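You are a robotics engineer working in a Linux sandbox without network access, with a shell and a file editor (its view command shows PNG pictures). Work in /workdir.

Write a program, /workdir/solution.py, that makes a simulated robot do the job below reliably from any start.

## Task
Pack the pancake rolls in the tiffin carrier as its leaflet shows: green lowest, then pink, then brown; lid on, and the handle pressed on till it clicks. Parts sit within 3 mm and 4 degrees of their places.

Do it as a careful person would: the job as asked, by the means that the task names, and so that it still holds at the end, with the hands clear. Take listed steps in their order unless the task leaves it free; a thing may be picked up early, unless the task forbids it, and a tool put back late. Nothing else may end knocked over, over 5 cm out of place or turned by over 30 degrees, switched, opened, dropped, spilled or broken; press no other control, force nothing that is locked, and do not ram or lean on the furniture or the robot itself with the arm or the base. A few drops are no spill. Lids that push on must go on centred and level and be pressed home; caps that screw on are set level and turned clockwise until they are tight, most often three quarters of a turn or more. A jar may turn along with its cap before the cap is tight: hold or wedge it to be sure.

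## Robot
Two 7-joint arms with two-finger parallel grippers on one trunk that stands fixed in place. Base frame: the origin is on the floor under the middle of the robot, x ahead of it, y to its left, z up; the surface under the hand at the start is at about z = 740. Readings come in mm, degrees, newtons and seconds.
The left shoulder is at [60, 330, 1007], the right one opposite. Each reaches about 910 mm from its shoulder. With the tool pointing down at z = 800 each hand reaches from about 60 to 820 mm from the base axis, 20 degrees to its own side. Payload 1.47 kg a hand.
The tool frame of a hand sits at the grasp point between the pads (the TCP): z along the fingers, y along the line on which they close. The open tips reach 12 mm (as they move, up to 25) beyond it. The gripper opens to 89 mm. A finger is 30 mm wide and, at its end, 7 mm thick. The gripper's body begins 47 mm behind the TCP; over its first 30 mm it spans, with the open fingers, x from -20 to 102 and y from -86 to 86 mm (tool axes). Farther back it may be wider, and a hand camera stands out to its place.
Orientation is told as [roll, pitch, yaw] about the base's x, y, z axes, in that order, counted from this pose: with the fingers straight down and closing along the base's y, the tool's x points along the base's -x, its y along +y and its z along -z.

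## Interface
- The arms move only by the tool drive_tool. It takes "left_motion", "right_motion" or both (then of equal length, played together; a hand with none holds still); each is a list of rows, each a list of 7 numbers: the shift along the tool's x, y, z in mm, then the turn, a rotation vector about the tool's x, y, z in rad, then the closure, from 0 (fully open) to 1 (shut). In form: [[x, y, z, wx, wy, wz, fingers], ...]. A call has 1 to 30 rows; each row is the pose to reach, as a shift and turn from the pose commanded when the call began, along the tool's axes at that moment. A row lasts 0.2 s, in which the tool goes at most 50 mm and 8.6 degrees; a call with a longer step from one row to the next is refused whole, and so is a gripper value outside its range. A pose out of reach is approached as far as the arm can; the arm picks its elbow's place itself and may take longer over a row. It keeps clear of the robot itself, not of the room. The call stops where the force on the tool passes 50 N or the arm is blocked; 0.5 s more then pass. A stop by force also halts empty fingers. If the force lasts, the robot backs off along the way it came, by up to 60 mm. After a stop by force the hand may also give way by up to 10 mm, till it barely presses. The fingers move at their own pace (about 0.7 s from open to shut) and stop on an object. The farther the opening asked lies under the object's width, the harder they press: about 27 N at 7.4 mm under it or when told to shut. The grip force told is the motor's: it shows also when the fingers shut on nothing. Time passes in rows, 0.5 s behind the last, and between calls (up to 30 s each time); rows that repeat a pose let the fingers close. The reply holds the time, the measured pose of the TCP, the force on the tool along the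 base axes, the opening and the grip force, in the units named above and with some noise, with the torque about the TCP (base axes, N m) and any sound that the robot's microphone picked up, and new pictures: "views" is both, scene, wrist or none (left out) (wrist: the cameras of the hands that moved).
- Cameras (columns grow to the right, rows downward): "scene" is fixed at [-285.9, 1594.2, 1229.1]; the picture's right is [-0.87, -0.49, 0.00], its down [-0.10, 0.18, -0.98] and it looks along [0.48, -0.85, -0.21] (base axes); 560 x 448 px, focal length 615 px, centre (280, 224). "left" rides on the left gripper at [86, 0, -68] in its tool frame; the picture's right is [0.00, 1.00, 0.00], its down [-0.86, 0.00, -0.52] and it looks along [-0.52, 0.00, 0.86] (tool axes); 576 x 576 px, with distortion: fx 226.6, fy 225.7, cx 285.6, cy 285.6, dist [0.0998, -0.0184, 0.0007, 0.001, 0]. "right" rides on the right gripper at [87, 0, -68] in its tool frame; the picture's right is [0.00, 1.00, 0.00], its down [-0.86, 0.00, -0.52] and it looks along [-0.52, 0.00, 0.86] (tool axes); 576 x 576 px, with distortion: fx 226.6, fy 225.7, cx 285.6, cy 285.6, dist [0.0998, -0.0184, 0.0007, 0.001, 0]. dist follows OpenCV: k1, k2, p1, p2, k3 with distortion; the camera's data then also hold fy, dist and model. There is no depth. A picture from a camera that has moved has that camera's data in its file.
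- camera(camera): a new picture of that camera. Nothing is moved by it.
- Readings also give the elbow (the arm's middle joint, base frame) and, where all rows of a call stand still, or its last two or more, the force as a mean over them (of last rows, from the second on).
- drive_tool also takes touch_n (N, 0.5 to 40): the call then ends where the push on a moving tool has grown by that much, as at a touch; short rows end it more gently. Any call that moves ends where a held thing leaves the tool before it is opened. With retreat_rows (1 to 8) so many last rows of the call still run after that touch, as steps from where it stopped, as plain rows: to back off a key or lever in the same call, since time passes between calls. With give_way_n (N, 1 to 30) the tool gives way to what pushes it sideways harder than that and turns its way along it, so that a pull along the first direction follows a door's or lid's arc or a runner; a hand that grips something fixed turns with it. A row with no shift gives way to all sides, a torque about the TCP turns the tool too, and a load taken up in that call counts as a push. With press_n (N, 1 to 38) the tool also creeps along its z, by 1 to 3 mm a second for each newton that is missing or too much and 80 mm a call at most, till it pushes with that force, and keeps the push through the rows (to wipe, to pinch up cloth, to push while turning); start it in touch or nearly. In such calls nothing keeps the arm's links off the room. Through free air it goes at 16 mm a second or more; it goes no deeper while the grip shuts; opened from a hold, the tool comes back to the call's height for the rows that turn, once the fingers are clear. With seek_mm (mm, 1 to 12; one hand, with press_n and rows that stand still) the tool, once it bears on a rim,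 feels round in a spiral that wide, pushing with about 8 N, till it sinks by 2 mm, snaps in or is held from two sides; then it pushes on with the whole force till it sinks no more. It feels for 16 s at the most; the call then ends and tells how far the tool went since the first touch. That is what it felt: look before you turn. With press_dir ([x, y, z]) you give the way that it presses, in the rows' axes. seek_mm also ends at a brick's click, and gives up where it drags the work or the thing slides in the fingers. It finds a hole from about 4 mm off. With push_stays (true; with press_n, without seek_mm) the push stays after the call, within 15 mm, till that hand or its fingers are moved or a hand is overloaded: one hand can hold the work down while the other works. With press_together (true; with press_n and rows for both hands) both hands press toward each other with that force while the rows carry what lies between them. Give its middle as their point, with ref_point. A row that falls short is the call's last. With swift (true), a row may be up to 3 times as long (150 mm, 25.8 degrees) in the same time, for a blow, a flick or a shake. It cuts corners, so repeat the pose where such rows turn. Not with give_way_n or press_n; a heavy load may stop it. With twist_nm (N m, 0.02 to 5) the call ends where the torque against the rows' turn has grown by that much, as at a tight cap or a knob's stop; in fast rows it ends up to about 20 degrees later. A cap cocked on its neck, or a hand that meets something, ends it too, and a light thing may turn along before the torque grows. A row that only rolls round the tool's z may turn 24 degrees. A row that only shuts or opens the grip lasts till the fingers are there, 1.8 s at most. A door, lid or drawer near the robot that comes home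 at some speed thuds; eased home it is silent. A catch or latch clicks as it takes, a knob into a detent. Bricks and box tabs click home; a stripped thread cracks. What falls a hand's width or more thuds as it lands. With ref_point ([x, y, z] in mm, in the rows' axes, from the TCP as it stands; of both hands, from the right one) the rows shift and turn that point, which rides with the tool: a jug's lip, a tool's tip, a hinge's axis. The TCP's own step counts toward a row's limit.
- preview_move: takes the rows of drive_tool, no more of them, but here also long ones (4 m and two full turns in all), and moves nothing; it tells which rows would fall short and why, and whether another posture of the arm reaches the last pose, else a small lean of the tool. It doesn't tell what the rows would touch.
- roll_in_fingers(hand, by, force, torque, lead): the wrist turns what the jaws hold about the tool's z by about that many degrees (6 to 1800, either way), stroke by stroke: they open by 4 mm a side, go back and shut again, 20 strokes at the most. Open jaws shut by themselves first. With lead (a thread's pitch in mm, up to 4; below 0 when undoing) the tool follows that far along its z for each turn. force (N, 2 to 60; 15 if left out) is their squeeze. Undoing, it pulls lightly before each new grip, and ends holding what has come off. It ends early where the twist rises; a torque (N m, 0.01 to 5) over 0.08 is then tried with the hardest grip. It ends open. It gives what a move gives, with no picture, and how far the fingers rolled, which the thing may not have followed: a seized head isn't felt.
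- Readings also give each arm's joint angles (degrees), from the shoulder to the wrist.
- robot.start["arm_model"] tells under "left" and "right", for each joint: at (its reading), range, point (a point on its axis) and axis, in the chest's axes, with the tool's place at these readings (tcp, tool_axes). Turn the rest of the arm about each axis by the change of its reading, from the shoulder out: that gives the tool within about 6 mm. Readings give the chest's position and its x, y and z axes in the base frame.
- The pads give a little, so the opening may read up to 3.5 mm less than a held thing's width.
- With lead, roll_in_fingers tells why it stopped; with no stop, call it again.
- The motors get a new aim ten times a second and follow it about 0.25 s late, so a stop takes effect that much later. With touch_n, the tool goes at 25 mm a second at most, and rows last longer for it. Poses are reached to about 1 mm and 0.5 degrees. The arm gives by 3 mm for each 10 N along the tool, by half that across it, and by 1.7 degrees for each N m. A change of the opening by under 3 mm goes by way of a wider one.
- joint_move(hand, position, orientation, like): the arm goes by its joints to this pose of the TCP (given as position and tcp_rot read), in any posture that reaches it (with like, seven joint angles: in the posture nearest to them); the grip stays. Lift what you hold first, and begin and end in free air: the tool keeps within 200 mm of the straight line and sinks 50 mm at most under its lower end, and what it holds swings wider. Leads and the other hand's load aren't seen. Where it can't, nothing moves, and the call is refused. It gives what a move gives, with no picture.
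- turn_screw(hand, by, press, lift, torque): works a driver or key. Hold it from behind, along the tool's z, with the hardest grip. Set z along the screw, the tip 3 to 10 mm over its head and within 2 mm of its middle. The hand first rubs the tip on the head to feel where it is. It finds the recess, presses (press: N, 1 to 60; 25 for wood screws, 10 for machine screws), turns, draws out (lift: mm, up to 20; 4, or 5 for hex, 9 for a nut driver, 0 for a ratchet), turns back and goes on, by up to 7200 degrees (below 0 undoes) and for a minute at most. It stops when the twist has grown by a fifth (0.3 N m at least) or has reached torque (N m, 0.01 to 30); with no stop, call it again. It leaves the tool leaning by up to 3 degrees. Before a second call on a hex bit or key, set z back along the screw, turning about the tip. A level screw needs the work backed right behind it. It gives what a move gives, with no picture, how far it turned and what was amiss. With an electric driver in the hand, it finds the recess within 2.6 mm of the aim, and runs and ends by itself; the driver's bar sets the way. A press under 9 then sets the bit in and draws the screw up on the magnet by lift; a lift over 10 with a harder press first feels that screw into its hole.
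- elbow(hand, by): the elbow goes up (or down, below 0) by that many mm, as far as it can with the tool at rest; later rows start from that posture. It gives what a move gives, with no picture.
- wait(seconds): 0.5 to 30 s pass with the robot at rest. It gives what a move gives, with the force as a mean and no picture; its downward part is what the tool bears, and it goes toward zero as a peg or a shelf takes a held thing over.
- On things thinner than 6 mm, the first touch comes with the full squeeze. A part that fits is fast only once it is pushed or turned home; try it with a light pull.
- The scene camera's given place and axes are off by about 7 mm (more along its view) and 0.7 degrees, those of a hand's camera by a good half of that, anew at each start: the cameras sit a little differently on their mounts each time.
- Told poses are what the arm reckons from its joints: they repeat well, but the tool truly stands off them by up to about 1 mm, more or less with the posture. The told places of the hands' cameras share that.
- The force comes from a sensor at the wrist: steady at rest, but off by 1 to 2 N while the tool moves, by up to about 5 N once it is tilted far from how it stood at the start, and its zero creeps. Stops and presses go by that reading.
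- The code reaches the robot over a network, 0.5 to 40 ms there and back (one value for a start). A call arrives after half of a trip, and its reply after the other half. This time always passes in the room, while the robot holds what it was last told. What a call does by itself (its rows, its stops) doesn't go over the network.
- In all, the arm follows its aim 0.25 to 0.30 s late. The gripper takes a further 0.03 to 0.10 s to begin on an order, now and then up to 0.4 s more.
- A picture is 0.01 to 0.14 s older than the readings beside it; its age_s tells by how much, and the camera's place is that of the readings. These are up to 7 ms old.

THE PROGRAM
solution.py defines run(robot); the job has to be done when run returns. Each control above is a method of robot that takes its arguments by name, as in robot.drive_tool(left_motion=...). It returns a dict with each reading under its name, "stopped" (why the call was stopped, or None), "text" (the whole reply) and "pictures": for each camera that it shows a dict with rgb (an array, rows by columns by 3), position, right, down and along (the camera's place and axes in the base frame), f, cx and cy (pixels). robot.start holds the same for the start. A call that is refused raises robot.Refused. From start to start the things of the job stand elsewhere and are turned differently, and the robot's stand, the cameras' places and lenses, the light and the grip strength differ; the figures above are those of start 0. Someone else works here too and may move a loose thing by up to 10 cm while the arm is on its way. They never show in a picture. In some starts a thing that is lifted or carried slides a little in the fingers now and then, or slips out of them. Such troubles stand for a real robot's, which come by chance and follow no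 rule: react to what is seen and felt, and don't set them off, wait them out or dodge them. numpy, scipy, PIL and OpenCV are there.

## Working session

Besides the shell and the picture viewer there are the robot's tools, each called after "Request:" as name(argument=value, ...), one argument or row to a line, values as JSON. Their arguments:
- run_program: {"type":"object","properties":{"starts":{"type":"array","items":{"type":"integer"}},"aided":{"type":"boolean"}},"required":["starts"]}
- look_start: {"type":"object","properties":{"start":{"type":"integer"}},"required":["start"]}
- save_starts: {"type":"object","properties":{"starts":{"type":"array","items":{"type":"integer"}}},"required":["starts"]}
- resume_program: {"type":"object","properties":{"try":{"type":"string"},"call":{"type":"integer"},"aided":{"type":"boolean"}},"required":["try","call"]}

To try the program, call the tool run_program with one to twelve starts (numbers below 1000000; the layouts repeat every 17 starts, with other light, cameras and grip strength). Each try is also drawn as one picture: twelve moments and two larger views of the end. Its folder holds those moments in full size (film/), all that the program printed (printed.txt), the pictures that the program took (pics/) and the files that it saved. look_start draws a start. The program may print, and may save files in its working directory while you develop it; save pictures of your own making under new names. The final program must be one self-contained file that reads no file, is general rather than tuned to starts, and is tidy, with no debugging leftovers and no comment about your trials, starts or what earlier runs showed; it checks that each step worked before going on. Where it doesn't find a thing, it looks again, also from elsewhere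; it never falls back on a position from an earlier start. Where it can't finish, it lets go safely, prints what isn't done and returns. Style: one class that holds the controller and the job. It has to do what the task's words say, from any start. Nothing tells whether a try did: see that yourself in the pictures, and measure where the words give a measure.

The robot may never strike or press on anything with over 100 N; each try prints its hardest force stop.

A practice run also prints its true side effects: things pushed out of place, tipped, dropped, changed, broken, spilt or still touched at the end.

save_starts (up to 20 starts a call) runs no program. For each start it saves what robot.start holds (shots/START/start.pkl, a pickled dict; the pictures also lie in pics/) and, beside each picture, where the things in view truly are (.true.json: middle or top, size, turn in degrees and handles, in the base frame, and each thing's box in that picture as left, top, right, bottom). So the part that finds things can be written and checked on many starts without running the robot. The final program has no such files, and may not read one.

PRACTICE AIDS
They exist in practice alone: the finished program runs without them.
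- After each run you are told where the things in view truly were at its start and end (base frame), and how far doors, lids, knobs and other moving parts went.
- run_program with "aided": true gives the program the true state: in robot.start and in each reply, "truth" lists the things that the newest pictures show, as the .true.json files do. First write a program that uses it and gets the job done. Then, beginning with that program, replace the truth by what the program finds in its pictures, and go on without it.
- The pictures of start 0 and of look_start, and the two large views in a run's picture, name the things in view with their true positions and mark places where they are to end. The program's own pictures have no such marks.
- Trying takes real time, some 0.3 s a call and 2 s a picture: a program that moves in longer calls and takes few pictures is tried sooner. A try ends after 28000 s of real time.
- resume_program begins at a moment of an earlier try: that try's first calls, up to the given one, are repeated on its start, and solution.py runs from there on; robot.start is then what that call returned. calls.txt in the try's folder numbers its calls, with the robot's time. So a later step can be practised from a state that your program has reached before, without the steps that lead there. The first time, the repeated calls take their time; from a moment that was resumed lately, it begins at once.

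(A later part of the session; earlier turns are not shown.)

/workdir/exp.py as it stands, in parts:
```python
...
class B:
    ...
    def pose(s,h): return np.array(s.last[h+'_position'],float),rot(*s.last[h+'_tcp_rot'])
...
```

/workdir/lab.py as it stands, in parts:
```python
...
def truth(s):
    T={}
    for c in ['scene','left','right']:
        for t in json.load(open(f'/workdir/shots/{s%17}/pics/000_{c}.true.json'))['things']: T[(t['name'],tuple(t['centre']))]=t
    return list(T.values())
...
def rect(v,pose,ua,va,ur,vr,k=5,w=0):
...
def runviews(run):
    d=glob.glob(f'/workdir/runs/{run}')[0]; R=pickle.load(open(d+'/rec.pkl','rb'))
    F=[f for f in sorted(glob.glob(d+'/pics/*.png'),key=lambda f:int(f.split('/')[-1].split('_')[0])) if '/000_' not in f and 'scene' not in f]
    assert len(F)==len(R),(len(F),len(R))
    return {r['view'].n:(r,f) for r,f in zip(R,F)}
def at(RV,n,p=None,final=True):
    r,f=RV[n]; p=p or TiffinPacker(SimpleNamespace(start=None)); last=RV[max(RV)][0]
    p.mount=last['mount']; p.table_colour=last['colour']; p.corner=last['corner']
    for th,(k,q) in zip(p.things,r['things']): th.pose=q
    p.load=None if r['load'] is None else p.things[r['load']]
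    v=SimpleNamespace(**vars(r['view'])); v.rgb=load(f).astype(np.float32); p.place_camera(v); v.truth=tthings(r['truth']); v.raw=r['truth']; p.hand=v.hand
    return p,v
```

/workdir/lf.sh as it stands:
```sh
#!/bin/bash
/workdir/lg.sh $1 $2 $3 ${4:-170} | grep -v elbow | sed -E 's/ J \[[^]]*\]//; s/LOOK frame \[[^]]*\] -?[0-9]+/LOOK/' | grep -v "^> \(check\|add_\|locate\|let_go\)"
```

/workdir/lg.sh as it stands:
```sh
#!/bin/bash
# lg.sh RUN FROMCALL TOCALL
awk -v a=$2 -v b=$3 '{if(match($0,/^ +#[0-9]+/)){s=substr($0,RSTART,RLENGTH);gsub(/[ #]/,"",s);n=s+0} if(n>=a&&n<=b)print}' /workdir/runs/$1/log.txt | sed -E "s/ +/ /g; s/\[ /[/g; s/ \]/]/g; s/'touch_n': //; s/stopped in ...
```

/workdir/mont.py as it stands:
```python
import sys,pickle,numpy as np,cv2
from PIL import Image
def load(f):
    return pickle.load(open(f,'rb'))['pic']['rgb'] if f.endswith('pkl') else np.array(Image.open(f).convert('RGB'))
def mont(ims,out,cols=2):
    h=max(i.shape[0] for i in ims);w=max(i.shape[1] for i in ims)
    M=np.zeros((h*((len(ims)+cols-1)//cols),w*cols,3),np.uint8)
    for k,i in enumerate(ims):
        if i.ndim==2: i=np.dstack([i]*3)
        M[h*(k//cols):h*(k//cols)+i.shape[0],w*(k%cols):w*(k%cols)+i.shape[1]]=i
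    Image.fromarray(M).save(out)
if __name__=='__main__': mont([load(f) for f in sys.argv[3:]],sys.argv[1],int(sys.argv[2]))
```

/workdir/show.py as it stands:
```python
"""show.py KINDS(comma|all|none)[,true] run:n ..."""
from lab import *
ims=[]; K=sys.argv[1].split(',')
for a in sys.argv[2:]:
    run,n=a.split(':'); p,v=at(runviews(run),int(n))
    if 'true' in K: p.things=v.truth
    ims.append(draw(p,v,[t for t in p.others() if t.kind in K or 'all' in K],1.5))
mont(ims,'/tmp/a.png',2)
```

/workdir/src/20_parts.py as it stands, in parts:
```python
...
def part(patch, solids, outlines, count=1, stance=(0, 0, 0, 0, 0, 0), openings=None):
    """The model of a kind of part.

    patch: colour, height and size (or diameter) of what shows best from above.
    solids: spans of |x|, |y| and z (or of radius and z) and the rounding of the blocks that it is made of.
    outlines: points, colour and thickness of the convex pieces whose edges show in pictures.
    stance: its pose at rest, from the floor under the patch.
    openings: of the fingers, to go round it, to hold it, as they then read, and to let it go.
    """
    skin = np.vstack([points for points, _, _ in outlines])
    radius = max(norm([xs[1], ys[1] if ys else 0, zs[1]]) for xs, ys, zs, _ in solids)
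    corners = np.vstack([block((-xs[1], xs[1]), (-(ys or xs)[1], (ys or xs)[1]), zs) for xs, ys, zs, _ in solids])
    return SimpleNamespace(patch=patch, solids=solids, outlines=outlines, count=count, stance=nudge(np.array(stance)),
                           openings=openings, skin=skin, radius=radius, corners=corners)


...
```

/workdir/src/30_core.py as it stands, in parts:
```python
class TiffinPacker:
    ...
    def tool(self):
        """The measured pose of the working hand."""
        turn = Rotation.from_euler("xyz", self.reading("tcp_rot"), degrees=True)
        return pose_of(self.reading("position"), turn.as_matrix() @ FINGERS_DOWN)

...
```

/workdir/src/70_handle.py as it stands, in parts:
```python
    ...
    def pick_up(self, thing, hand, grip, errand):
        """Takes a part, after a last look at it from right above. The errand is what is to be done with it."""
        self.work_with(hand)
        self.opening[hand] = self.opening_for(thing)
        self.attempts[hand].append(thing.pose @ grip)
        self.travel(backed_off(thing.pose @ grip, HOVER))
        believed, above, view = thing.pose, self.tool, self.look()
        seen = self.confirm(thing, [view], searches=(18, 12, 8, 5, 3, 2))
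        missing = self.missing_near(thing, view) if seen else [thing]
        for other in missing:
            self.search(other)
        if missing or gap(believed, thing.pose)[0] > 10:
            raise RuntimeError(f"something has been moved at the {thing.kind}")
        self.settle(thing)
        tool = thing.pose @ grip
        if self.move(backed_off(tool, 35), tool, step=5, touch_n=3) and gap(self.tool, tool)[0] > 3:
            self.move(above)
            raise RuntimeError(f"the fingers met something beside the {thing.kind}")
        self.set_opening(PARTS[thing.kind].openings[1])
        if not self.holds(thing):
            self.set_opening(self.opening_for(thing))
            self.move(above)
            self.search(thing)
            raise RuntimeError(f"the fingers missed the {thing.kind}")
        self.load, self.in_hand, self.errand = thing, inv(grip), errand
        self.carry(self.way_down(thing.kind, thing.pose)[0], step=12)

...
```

```bash
cd /workdir && export OMP_NUM_THREADS=1; for s in 2 3 5 6 8 14 15 26; do echo -n "$s "; tail -1 runs/016_start$s/log.txt | sed -E 's/END frame \[[^]]*\][^[]*//; s/the fingers //g; s/something has been //g; s/ the (brown|pink|green)//g' | cut -c1-330; done; python st.py '016_start*' | grep -v "^ \[\|^\[\["; ./lf.sh 016_start3 70 95 170 | sed -E 's/LOOK.*/LOOK/' | uniq | tail -32
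```

```text
2 ['#347 met something beside', '#360 met something beside'] calls 496 pics 99 t 925.7 cpu 148 elbow -263.0
3 ['#84 the hand was stopped on its way', '#115 the tin is nowhere to be seen'] calls 119 pics 25 t 215.7 cpu 66 elbow -251.1
5 ['#342 moved at'] calls 420 pics 94 t 789.6 cpu 120 elbow -260.0
6 ['#365 missed', '#383 missed', '#405 missed', '#449 moved at', '#464 missed', '#479 missed', '#494 moved at', '#526 has left the hand', '#546 missed', '#571 missed', '#586 missed', '#601 missed', '#616 missed', '#632 moved at', '#654 missed', '#669 moved at', '#687 moved at', '#699 moved at', '#710 moved at', '#710 too many atte
8 ['#340 no hand can take'] calls 343 pics 73 t 645.2 cpu 106 elbow -253.0
14 ['#438 the handle did not click', '#455 the handle did not click'] calls 478 pics 96 t 852.3 cpu 109 elbow -267.0
15 ['#297 missed', '#320 missed', '#343 missed', '#370 has left the hand', '#382 moved at', '#400 missed', '#416 missed', '#453 met something beside', '#470 missed', '#472 no hand can take'] calls 474 pics 98 t 871.8 cpu 126 elbow -293.9
26 ['#164 missed'] calls 475 pics 99 t 886.1 cpu 118 elbow -256.1
016_start14 r25.3/0.6>0.8 r24.3/2.3>1.9 r24.8/1.8>1.6 r24.8/1.4>1.4 r24.8/1.2>1.5 l24.8/1.9>1.4 r24.8/1.1>1.4 r24.8/1.8>2.1 l24.8/1.7>1.3
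016_start15 l24.8/0.9>1.2 r24.8/1.7>1.8 r24.8/1.7>1.9 r24.0/2.2>2.2 l24.8/1.9>1.6 r24.8/1.6>2.2 r24.0/0.6>1.2 r24.0/0.5>0.9
016_start2 r24.4/2.5>1.9 r24.1/2.5>1.9 r24.4/1.2>1.2 l24.8/1.2>1.3 r24.1/2.0>2.2 r24.4/2.1>2.4 r24.8/1.0>1.6 l24.8/0.8>1.0 l24.4/2.4>1.9 r23.7/2.6>3.0
016_start26 r24.8/0.9>0.1 r24.8/1.4>1.7 r24.8/1.5>1.1 l24.5/0.9>2.0 r24.8/1.3>1.2 r24.5/0.9>1.0 r24.8/1.5>1.3 r24.8/1.7>1.6 r24.8/1.2>0.8 r25.2/1.1>1.0
016_start3 
016_start5 r24.8/1.4>1.4 r23.9/1.4>1.8 l24.8/2.2>1.9 r24.8/1.4>1.9 r24.8/1.1>0.4 l24.8/1.8>1.7 r24.8/1.8>1.1 r24.8/1.7>1.9 l24.8/1.4>1.6
016_start6 r24.8/1.6>1.6 r24.8/1.7>1.9 r24.8/1.8>1.6 l24.8/1.9>2.1 r24.8/1.8>1.1 r24.8/1.0>1.6 r24.8/1.5>1.2 l24.8/1.9>1.5 r24.8/0.4>0.4
016_start8 l24.8/1.8>1.8 r24.0/2.1>2.5 r24.3/1.6>1.5 r25.1/1.1>1.1 r24.8/1.2>2.0 r24.0/2.8>2.6 r24.8/1.6>1.8 r24.0/2.1>2.5
start n relx endx dx rely endy drop lean tilt touch
side 41 mean [40.15 41.48  1.33 -0.02  0.04  6.44] sd [0.33 0.82 0.79 0.48 1.01 1.43] x 39.5 43.7 y -1.9 2.7
mid 19 mean [-0.05 -0.01  0.04 -0.04  0.61  2.48] sd [0.37 0.99 1.09 0.44 0.59 1.31] x -2.6 1.2 y -0.8 1.5
grip force [0.4 0.9 1.6 2.2 2.8] after lift [0.1 1.  1.6 2.2 3. ]
 fit tin [89] sup 0.04 [335.7 -333.5 739.8] -3.8 moved 1.7 0.7 err [-238.3 -571.5 -23.7] yaw -53.8 tilt 0.0/17
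 fit tin [89] sup 0.06 [382 -374.3 739.9] 0.1 moved 6.4 0.1 err [-192 -612.3 -23.6] yaw -49.9 tilt 0.0/17
 fit tin [89] sup 0.06 [383.4 -373.3 739.8] 0.0 moved 1.7 0.1 err [-190.6 -611.3 -23.7] yaw -50.0 tilt 0.0/17
 fit tin [89] sup 0.06 [383.3 -373.2 739.8] 0.4 moved 1.8 0.2 err [-190.7 -611.2 -23.7] yaw -49.6 tilt 0.0/17
 fit tin [89] sup 0.16 [522.7 232.1 744] 0.7 moved 2.8 0.7 err [-51.3 -5.9 -19.5] yaw -49.3 tilt 0.0/17
 fit tin [89] sup 0.14 [522.7 231.9 744] 2.0 moved 0.3 1.3 err [-51.3 -6.1 -19.5] yaw -48.0 tilt 0.0/17
 fit tin [89] sup 0.16 [522.7 232.2 744] 0.8 moved 0.1 0.1 err [-51.3 -5.8 -19.5] yaw -49.2 tilt 0.0/17
 fit tin [89] sup 0.05 [406.7 129.5 740] -0.9 moved 12.9 0.9 err [-167.3 -108.5 -23.5] yaw -50.9 tilt 0.0/17
 fit tin [89] sup 0.07 [403.2 139.9 739.9] -6.5 moved 11.0 5.6 err [-170.9 -98.1 -23.6] yaw -56.5 tilt 0.0/17
 fit tin [89] sup 0.05 [406.3 130.4 740] -1.5 moved 1.0 0.6 err [-167.7 -107.6 -23.5] yaw -51.5 tilt 0.0/17
 fit tin [89] sup 0.06 [459.8 68.1 740] 2.1 moved 9.4 2.1 err [-114.2 -169.9 -23.5] yaw -47.9 tilt 0.0/17
 fit tin [89] sup 0.06 [459.2 67.6 740.1] 5.4 moved 0.8 3.3 err [-114.8 -170.4 -23.4] yaw -44.6 tilt 0.0/17
 fit tin [89] sup 0.06 [459.7 67.6 740.1] 2.7 moved 0.6 0.6 err [-114.3 -170.4 -23.4] yaw -47.3 tilt 0.0/17
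 fit tin [89] sup 0.10 [374.5 -201.7 740.1] 1.2 moved 15.1 1.2 err [-199.5 -439.7 -23.4] yaw -48.8 tilt 0.0/17
 fit tin [89] sup 0.09 [374.6 -202.2 740.1] 1.0 moved 0.5 0.2 err [-199.3 -440.3 -23.4] yaw -49.0 tilt 0.0/17
 fit tin [89] sup 0.10 [374.6 -202 740.1] 1.0 moved 0.3 0.2 err [-199.4 -440 -23.4] yaw -49.0 tilt 0.0/17
 fit tin [89] sup 0.05 [410 -157.9 740] 1.0 moved 3.2 1.0 err [-164 -395.9 -23.5] yaw -49.0 tilt 0.0/17
 fit tin [89] sup 0.04 [415.1 -154.1 739.9] -1.7 moved 6.4 2.7 err [-158.9 -392.1 -23.6] yaw -51.7 tilt 0.0/17
 fit tin [89] sup 0.04 [410.3 -157 740] 0.3 moved 1.0 0.7 err [-163.6 -395 -23.5] yaw -49.7 tilt 0.0/17
 #91 t160 l 9 [371.2 361.8 995.7] [0.3 11.8 -146.7] F [0.1 0.2 0.6] w 0.0 18.9 
 #92 LOOK
 fit tin [92] sup 0.34 [604.9 214.7 744.1] 3.1 moved 2.8 3.1 err [30.9 -23.3 -19.4] yaw -46.9 tilt 0.0/17
 fit tin [92] sup 0.32 [605.1 214.5 744] 30.3 moved 0.2 0.7 err [31 -23.5 -19.5] yaw -19.7 tilt 0.1/17
 fit tin [92] sup 0.33 [605.2 214.8 744.1] 30.6 moved 0.4 0.4 err [31.2 -23.2 -19.4] yaw -19.4 tilt 0.1/17
 fit tin [92] sup 0.04 [360.7 -183 739.9] -0.0 moved 5.5 0.0 err [-213.3 -421 -23.6] yaw -50.0 tilt 0.0/17
 fit tin [92] sup 0.03 [362.9 -178.9 739.7] -0.2 moved 4.7 0.2 err [-211.1 -416.9 -23.8] yaw -50.2 tilt 0.0/17
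 fit tin [92] sup 0.04 [361 -182.9 739.9] -0.0 moved 0.4 0.0 err [-213 -420.9 -23.6] yaw -50.0 tilt 0.0/17
 fit tin [92] sup 0.06 [413.2 -161.9 740.1] -0.2 moved 5.4 0.2 err [-160.8 -399.9 -23.4] yaw -50.2 tilt 0.0/17
 fit tin [92] sup 0.06 [413.9 -162 740.1] -0.2 moved 0.7 0.0 err [-160.1 -400 -23.4] yaw -50.2 tilt 0.0/17
 fit tin [92] sup 0.06 [412.9 -162.7 740.1] -0.2 moved 0.8 0.0 err [-161.1 -400.7 -23.4] yaw -50.2 tilt 0.0/17
 #93 t164 l 7 [530.7 189.2 995.6] [0.2 11.7 -146.7] F [0.2 0.3 0] w 0.0 19.2 
 #95 t167 l 5 [621.3 90.5 995.8] [0.3 11.8 -146.7] F [0.4 0.2 0.6] w 0.0 18.6 
```

```bash
cd /workdir && export OMP_NUM_THREADS=1; ./lf.sh 016_start3 81 87 170 | sed -E 's/LOOK.*/LOOK/' | grep -v "sup 0.[01]" | uniq; echo; ./lf.sh 016_start6 359 364 170 | sed -E 's/LOOK.*/LOOK/'; echo;  ./lf.sh 016_start15 284 295 170 | sed -E 's/LOOK.*(pi\(.*)/LOOK \1/' | uniq; for s in 6 15 26; do grep -B3 "^> search" runs/016_start$s/log.txt | grep -E "drive . 2 " | grep -oE "w 2[0-7]\.[0-9] [0-9.]+" | tr '\n' ' '; echo; done; python show.py none 016_start3:85 016_start3:89
```

```text
 #81 t138 l 2 [589.4 227.1 789.9] [0.5 12.2 -134.7] F [0.2 0.3 0.4] w 5.9 23.0 
 #82 t139 l 6 [589.4 227.2 839.5] [-0.3 11.8 -135.3] F [0.3 0.2 -1.2] w 5.9 22.5 
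> thread_tin 
 #83 LOOK
 fit tin [83] sup 0.62 [543.4 278.5 794.1] 45.7 moved 1.8 1.5 err [0.9 -0.8 -0.4] yaw -0.3 tilt 1.5/1
 fit tin [83] sup 0.50 [544 278.2 795.4] 45.3 moved 2.2 0.8 err [1.3 -0.8 0.9] yaw -0.7 tilt 0.9/1
 #84 t142 l 9 [573.3 202.2 976.5] [0.4 11.8 -146.9] F [-0.9 -0.4 0.5] w 0.0 19.0 ['stopped in row 8 (left hand): the held thing left the tool; 
!! locate_carrier RuntimeError('the hand was stopped on its way')
> thread_tin 
 #85 LOOK
> search tin 
 #86 t144 l 4 [481.5 222.1 996.1] [0.3 11.8 -146.7] F [0.3 0.1 0.2] w 0.0 18.0 
 #87 LOOK
 fit tin [87] sup 0.35 [582.4 235.3 744.3] 0.6 moved 2.2 0.6 err [8.4 -2.7 -19.2] yaw -49.4 tilt 0.0/17
 fit tin [87] sup 0.38 [582.5 235.2 744.4] 56.4 moved 0.2 1.8 err [8.5 -2.8 -19.1] yaw 6.4 tilt 0.0/17
 fit tin [87] sup 0.38 [582.5 235.3 744.4] 54.4 moved 0.2 0.2 err [8.5 -2.7 -19.1] yaw 4.4 tilt 0.0/17

 #359 t665 r 2 [422.6 -136.6 773.8] [16.1 17.9 175.5] F [0.3 -0.2 0.4] w 35.5 0.1 
 #360 t666 r 3 [403.7 -120.1 826.4] [15.5 18.5 176.4] F [0.3 0 0.4] w 35.5 0.1 
> search brown 
 #361 t668 r 7 [361.8 -156.8 991.3] [15.5 18.5 176.5] F [0.4 -0.1 0.2] w 35.5 0.1 
 #362 LOOK
 fit brown [362] sup 0.10 [429.6 10.6 850.7] 179.5 moved 2.2 0.5 err [21.6 -32.4 -0.3] yaw -87.5 tilt 0.0/0
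 fit brown [362] sup 0.10 [427.9 9.9 850.7] -180.0 moved 0.4 0.0 err [19.9 -33.1 -0.3] yaw -87.0 tilt 0.0/0
 fit brown [362] sup 0.61 [423.8 -144.4 752] 174.1 moved 1.4 5.9 err [0.8 -1.4 0] yaw 3.1 tilt 0.0/1
 fit brown [362] sup 0.60 [423.8 -144.4 752] 174.0 moved 1.5 6.0 err [0.8 -1.4 0] yaw 3.0 tilt 0.0/1
 fit brown [362] sup 0.69 [321.9 -270.6 752] -137.0 moved 2.7 3.0 err [-101.1 -127.6 -0] yaw 52.0 tilt 0.0/1
 fit brown [362] sup 0.70 [321.9 -270.5 752] -137.0 moved 2.7 3.0 err [-101.1 -127.5 -0] yaw 52.0 tilt 0.0/1
 fit brown [362] sup 0.29 [287.4 -304.4 752] -132.7 moved 0.6 2.7 err [-135.6 -161.4 -0] yaw 56.3 tilt 0.0/1
 fit brown [362] sup 0.32 [286.8 -306 752] -130.5 moved 1.3 0.5 err [-136.2 -163 0] yaw 58.5 tilt 0.0/1
 fit brown [362] sup 0.16 [354.3 -241.7 752] -139.1 moved 2.5 0.9 err [-68.7 -98.7 -0] yaw 49.9 tilt 0.0/1
 fit brown [362] sup 0.16 [354.3 -241.6 752] -139.1 moved 2.5 0.9 err [-68.7 -98.6 -0] yaw 49.9 tilt 0.0/1
 fit brown [362] sup 0.15 [464.8 -153 756] -10.0 moved 4.1 0.0 err [41.8 -10 4] yaw -1.0 tilt 0.0/1
 fit brown [362] sup 0.14 [466.5 -150.1 756] -8.7 moved 1.0 1.3 err [43.5 -7.1 4] yaw 0.3 tilt 0.0/1
 fit brown [362] sup 0.17 [380.8 -132.3 752] -19.6 moved 2.5 0.4 err [-42.2 10.7 0] yaw -10.6 tilt 0.0/1
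 fit brown [362] sup 0.18 [380.7 -132.4 752] -19.8 moved 2.5 0.2 err [-42.3 10.6 0] yaw -10.8 tilt 0.0/1
 #364 t672 r 5 [272.2 -98.6 972.5] [15.6 18.5 176.5] F [0.3 -0.2 0.5] w 35.5 0.0 

 #284 t538 r 3 {3} [441.6 -441.1 833] [-0.1 10.1 157.8] F [0.4 -0.1 0] w 35.5 0.1 
 #285 LOOK pi(41.0,0.3,806|0,0) ti(0.0,2
 fit pink [285] sup 0.87 [454.4 -446.5 752.3] -22.3 moved 0.7 0.0 err [0.4 -0.5 0.3] yaw -0.3 tilt 0.0/0
 #286 t542 r 15 {3} [451 -445.3 774] [0 9.9 157.6] F [0.2 -0.2 0.3] w 35.5 0.1 
 #287 t544 r 2 [451 -445.1 773.1] [0 9.9 157.6] F [0.4 -0.3 0.4] w 24.8 0.0 ['stopped in row 2 (right hand): the held thing left the tool; the
 #288 t545 r 2 [451 -445.2 773.1] [0 9.9 157.6] F [0.3 -0.4 0.6] w 24.8 0.2 
 #289 t546 r 2 [451 -445.2 773.1] [0 9.9 157.6] F [0.4 -0.1 0.3] w 35.5 0.0 
 #291 t548 r 3 [441.3 -440.7 832.8] [0 10 157.6] F [0.5 -0.3 0.2] w 35.5 0.0 
> search pink 
 #292 t550 r 5 [420.5 -432.8 972.2] [0.1 15.2 158] F [0.8 -0.6 0] w 35.5 0.1 
 #294 t552 r 2 [401.6 -424.2 986.4] [-0.2 20.2 157.5] F [0.8 -0.6 0.3] w 35.5 0.1 
 #295 LOOK pi(41.0,0.3,806|0,0) ti(0.0,2
 fit pink [295] sup 0.50 [454.6 -446.6 752] -19.7 moved 1.0 0.3 err [0.6 0.4 -0] yaw 2.3 tilt 0.0/0
 fit pink [295] sup 0.51 [454.6 -446.6 752] -19.7 moved 1.0 0.3 err [0.6 0.4 -0] yaw 2.3 tilt 0.0/0
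 fit pink [295] sup 0.12 [411.4 -431.2 752] -19.3 moved 1.7 0.7 err [-42.6 15.8 -0] yaw 2.7 tilt 0.0/0
 fit pink [295] sup 0.11 [411.1 -431.1 752] -19.3 moved 2.0 0.7 err [-42.9 15.9 -0] yaw 2.7 tilt 0.0/0
 fit pink [295] sup 0.13 [497.4 -462.3 752] -19.7 moved 0.2 0.3 err [43.4 -15.3 -0] yaw 2.3 tilt 0.0/0
 fit pink [295] sup 0.13 [497.4 -462.3 752] -19.7 moved 0.3 0.3 err [43.4 -15.3 -0] yaw 2.3 tilt 0.0/0
w 24.5 0.1 w 24.8 0.1 w 24.5 0.1 
w 24.8 0.0 w 24.5 0.1 w 24.0 0.1 
w 24.5 0.1 
```

View /tmp/a.png

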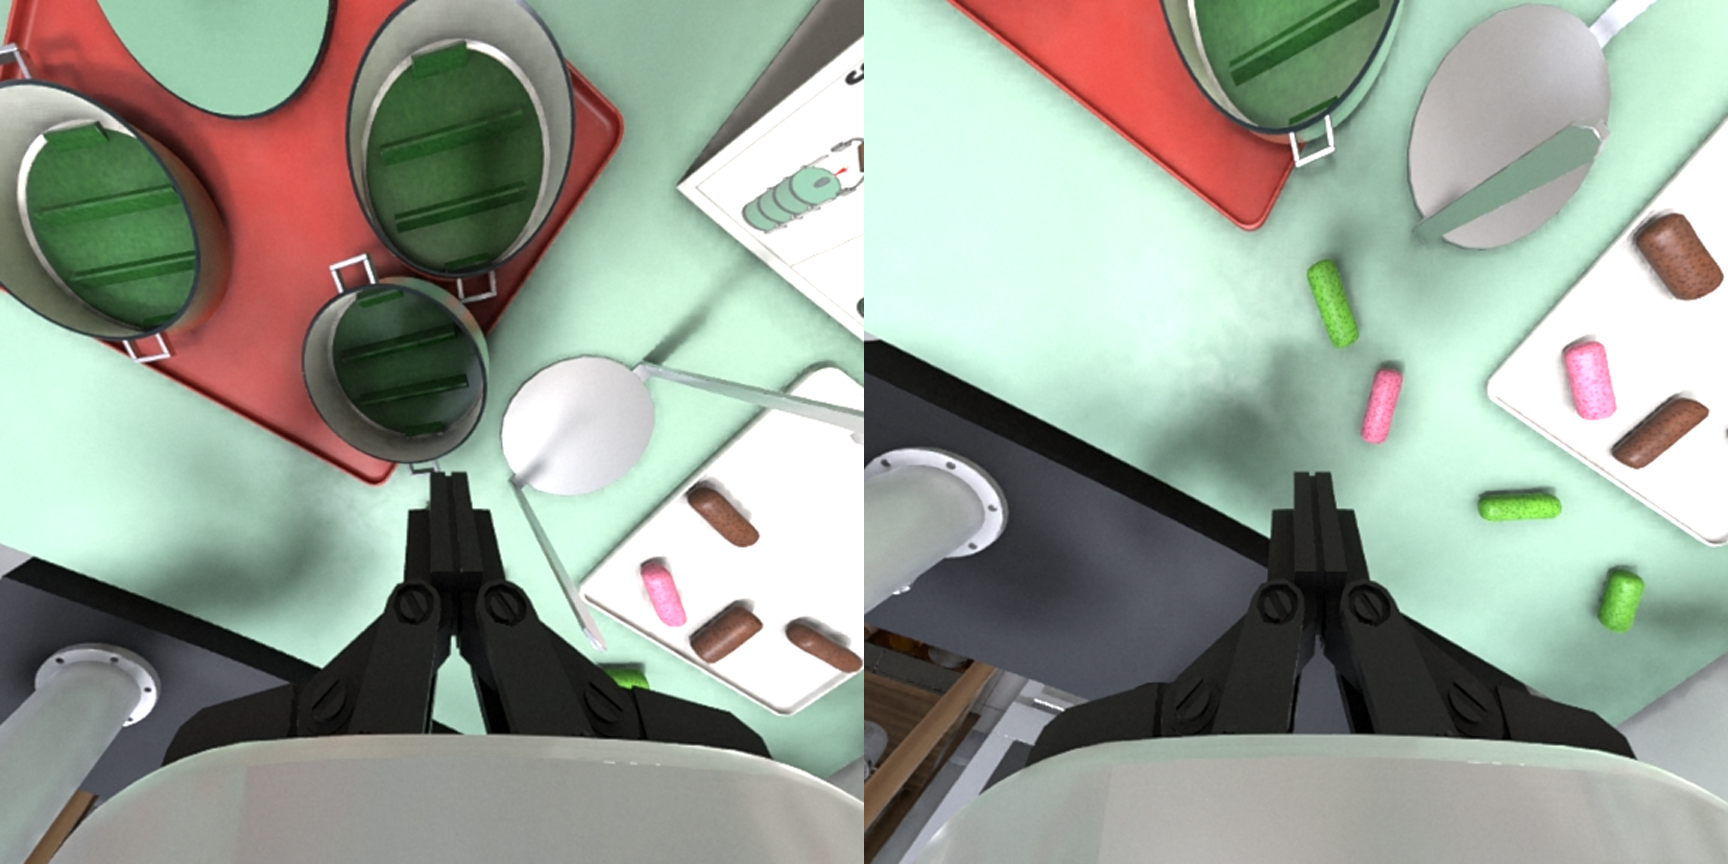

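```bash
cd /workdir && export OMP_NUM_THREADS=1; python - <<'E'
from lab import *
for run,name,xy,lo,hi in (('016_start15','pink',(454,-446),280,400),('016_start6','brown',(423,-141),350,720),('016_start26','green',(382,-154),140,190)):
    R=pickle.load(open(f'runs/{run}/rec.pkl','rb')); last=None; print(run)
    for r in R:
        c=[t for t in r['truth'] if name in t['name'] and norm(np.array(t['centre'][:2])-xy)<40]
        if c and lo<r['view'].n<hi:
            d={k:v for k,v in c[0].items() if k not in('name','box','boxes','seen_in')}
            s=str([v for k,v in d.items() if 'box' not in k]).replace('.0','')
            if last is None: print(list(d))
            if s!=last: print(r['view'].n,s[:150])
            last=s
import collections
print(collections.Counter(tuple(t.get('size',())) for s in range(17) for t in truth(s) if 'roll' in t['name']).most_common(5))
E
for s in 6 15 26; do grep -E "drive . 2 .* w 2[0-7]\.[0-9] 0\.[0-6]" runs/016_start$s/log.txt | sed -E 's/ J \[[^]]*\]//; s/ +/ /g' | cut -c1-135| head -8; done
```

```text
016_start15
['centre', 'size', 'yaw', 'tilt', 'foot_top_z']
285 [[454, -446, 752], [75, 27, 24], 158, 0, [740, 764]]
295 [[454, -447, 752], [75, 27, 24], 158, 0, [740, 764]]
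314 [[454, -447, 752], [75, 27, 24], 157, 0, [740, 764]]
337 [[454, -448, 752], [75, 27, 24], 158, 0, [740, 764]]
357 [[454, -448, 802], [75, 27, 24], 158, 1, [789, 815]]
016_start6
['centre', 'size', 'yaw', 'tilt', 'foot_top_z']
356 [[423, -141, 752], [75, 27, 24], 171, 0, [740, 764]]
362 [[423, -143, 752], [75, 27, 24], 171, 1, [740, 765]]
380 [[423, -142, 752], [75, 27, 24], 171, 1, [740, 765]]
403 [[423, -145, 752], [75, 27, 24], 170, 1, [740, 765]]
543 [[422, -146, 752], [75, 27, 24], 170, 1, [740, 765]]
016_start26
[((75.0, 27.0, 24.0), 153)]
 #376 t694 drive r 2 [ 422.2 -138.1 770.3] [ 15.1 -1.4 170.2] F [ 0.2 0.2 -0.1] w 24.5 0.1 
 #395 t726 drive r 2 [ 421. -150.5 770.6] [-15.2 2.9 169.5] F [0.3 0.1 0.5] w 24.8 0.1 
 #457 t838 drive r 2 [ 320.6 -261.7 770.3] [ 0. 18.8 42.8] F [ 0.8 -0.1 0.4] w 24.5 0.1 
 #472 t868 drive r 2 [ 323.8 -261.6 770.2] [ 0.1 18.8 42.6] F [ 0.9 -0.1 0.2] w 24.5 0.0 
 #508 t930 drive r 2 [ 343.4 -242.8 768.6] [ 0. 18.7 42.9] F [ 1.7 -0.7 2.2] w 24.8 0.4 
 #520 t948 drive r 2 [449.8 36.4 964.7] [ -0.4 18.9 -92. ] F [1. 0.2 0.3] w 24.8 0.0 
 #539 t982 drive l 2 [ 418.3 -143.1 770. ] [ 7.1 11.1 171.2] F [ 0.2 -0.4 0.5] w 24.5 0.1 
 #562 t1022 drive r 2 [ 322.8 -262. 770.4] [ 0.1 17.3 40.7] F [ 0.8 -0.1 0.3] w 24.8 0.0 
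 #287 t544 drive r 2 [ 451. -445.1 773.1] [ 0. 9.9 157.6] F [ 0.4 -0.3 0.4] w 24.8 0.0 ['stopped in row 2 (right hand): the held thing 
 #288 t545 drive r 2 [ 451. -445.2 773.1] [ 0. 9.9 157.6] F [ 0.3 -0.4 0.6] w 24.8 0.2 
 #307 t576 drive r 2 [ 450.5 -445.6 770.3] [ 0.1 10.7 157.5] F [ 0.5 -0.2 -0.1] w 24.8 0.0 
 #330 t611 drive r 2 [ 449.6 -445.8 770.1] [ 0. 11.1 158.1] F [ 0.5 -0.1 0.1] w 24.8 0.0 
 #355 t650 drive r 2 [ 451. -445.9 773.4] [ 0.1 10.4 158.3] F [ 0.5 -0.1 0.4] w 24.0 0.6 
 #394 t720 drive r 2 [505.9 17.4 770.7] [ 7.3 11.3 -176.8] F [ 0.1 -0.3 0.3] w 24.8 0.0 
 #410 t749 drive l 2 [508.1 16.2 773.6] [ 6.9 10.2 -176.3] F [-0.9 -0.5 -0.1] w 24.5 0.1 
 #430 t785 drive r 2 [508.9 20.4 773.6] [ 17.3 29.9 -168. ] F [0.4 0. 0.7] w 24.0 0.5 
 #158 t288 drive r 2 [ 506.7 -293.5 777.2] [ 0.3 19.2 83.2] F [-1.6 -0.4 0.4] w 24.5 0.1 
 #400 t758 drive r 2 [ 576. -315.2 776.9] [ 0.3 18.9 111.5] F [-1.4 -0.1 0.1] w 24.8 0.1 ['stopped in row 2 (right hand): the held thin
```

```bash
cd /workdir && export OMP_NUM_THREADS=1; ./lf.sh 016_start6 355 358 190 | sed -E 's/LOOK.*/LOOK/'; ./lf.sh 016_start26 156 158 190 | sed -E 's/LOOK.*/LOOK/'; python - <<'E'
from lab import *
ims=[]
for run,name,xy,lo,hi in (('016_start15','pink',(454,-446),280,335),('016_start6','brown',(423,-141),350,400),('016_start26','green',(505,-298),150,185)):
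    RV=runviews(run); k=0
    for n in RV:
        r=RV[n][0]
        if lo<n<hi and r['view'].tool[2,3]<850 and k<2:
            p,v=at(RV,n); t=min([t for t in v.truth if t.kind==name],key=lambda t:norm(t.pose[:2,3]-xy)); ims.append(rect(v,t.pose,0,1,(-50,50),(-22,22),k=5)); k+=1; print(run,n)
mont(ims,'/tmp/a.png',2)
E
```

```text
 #355 t658 r 7 {3} [404.3 -119.4 827.2] [15.8 18.5 176.4] F [0.3 -0.2 0.3] w 36.5 0.0 
 #356 LOOK
 fit brown [356] sup 0.90 [423.6 -142.8 752.2] -9.5 moved 0.1 0.7 err [0.6 -1.8 0.2] yaw -0.5 tilt 0.0/0
 #357 t662 r 14 {3} [422.7 -136.6 773.7] [16.1 18 175.5] F [0.3 -0.3 0.4] w 36.5 0.1 
 #358 t664 r 2 [422.6 -136.6 773.8] [16.1 17.9 175.5] F [0.3 -0.2 0.6] w 18.8 10.9 
 #156 LOOK
 fit green [156] sup 0.71 [505.9 -296.9 755.7] -96.7 moved 0.7 0.4 err [0.9 1.1 -0.3] yaw 0.3 tilt 0.0/0
 fit green [156] sup 0.71 [505.9 -296.9 755.7] -96.7 moved 0.7 0.4 err [0.9 1.1 -0.3] yaw 0.3 tilt 0.0/0
 #157 t287 r 14 {3} [506.2 -293.1 777.4] [0 19.4 83.1] F [-1.2 -0.5 0.1] w 36.4 0.0 
 #158 t288 r 2 [506.7 -293.5 777.2] [0.3 19.2 83.2] F [-1.6 -0.4 0.4] w 24.5 0.1 
016_start15 285
016_start15 305
016_start6 356
016_start6 374
016_start26 156
016_start26 169
```

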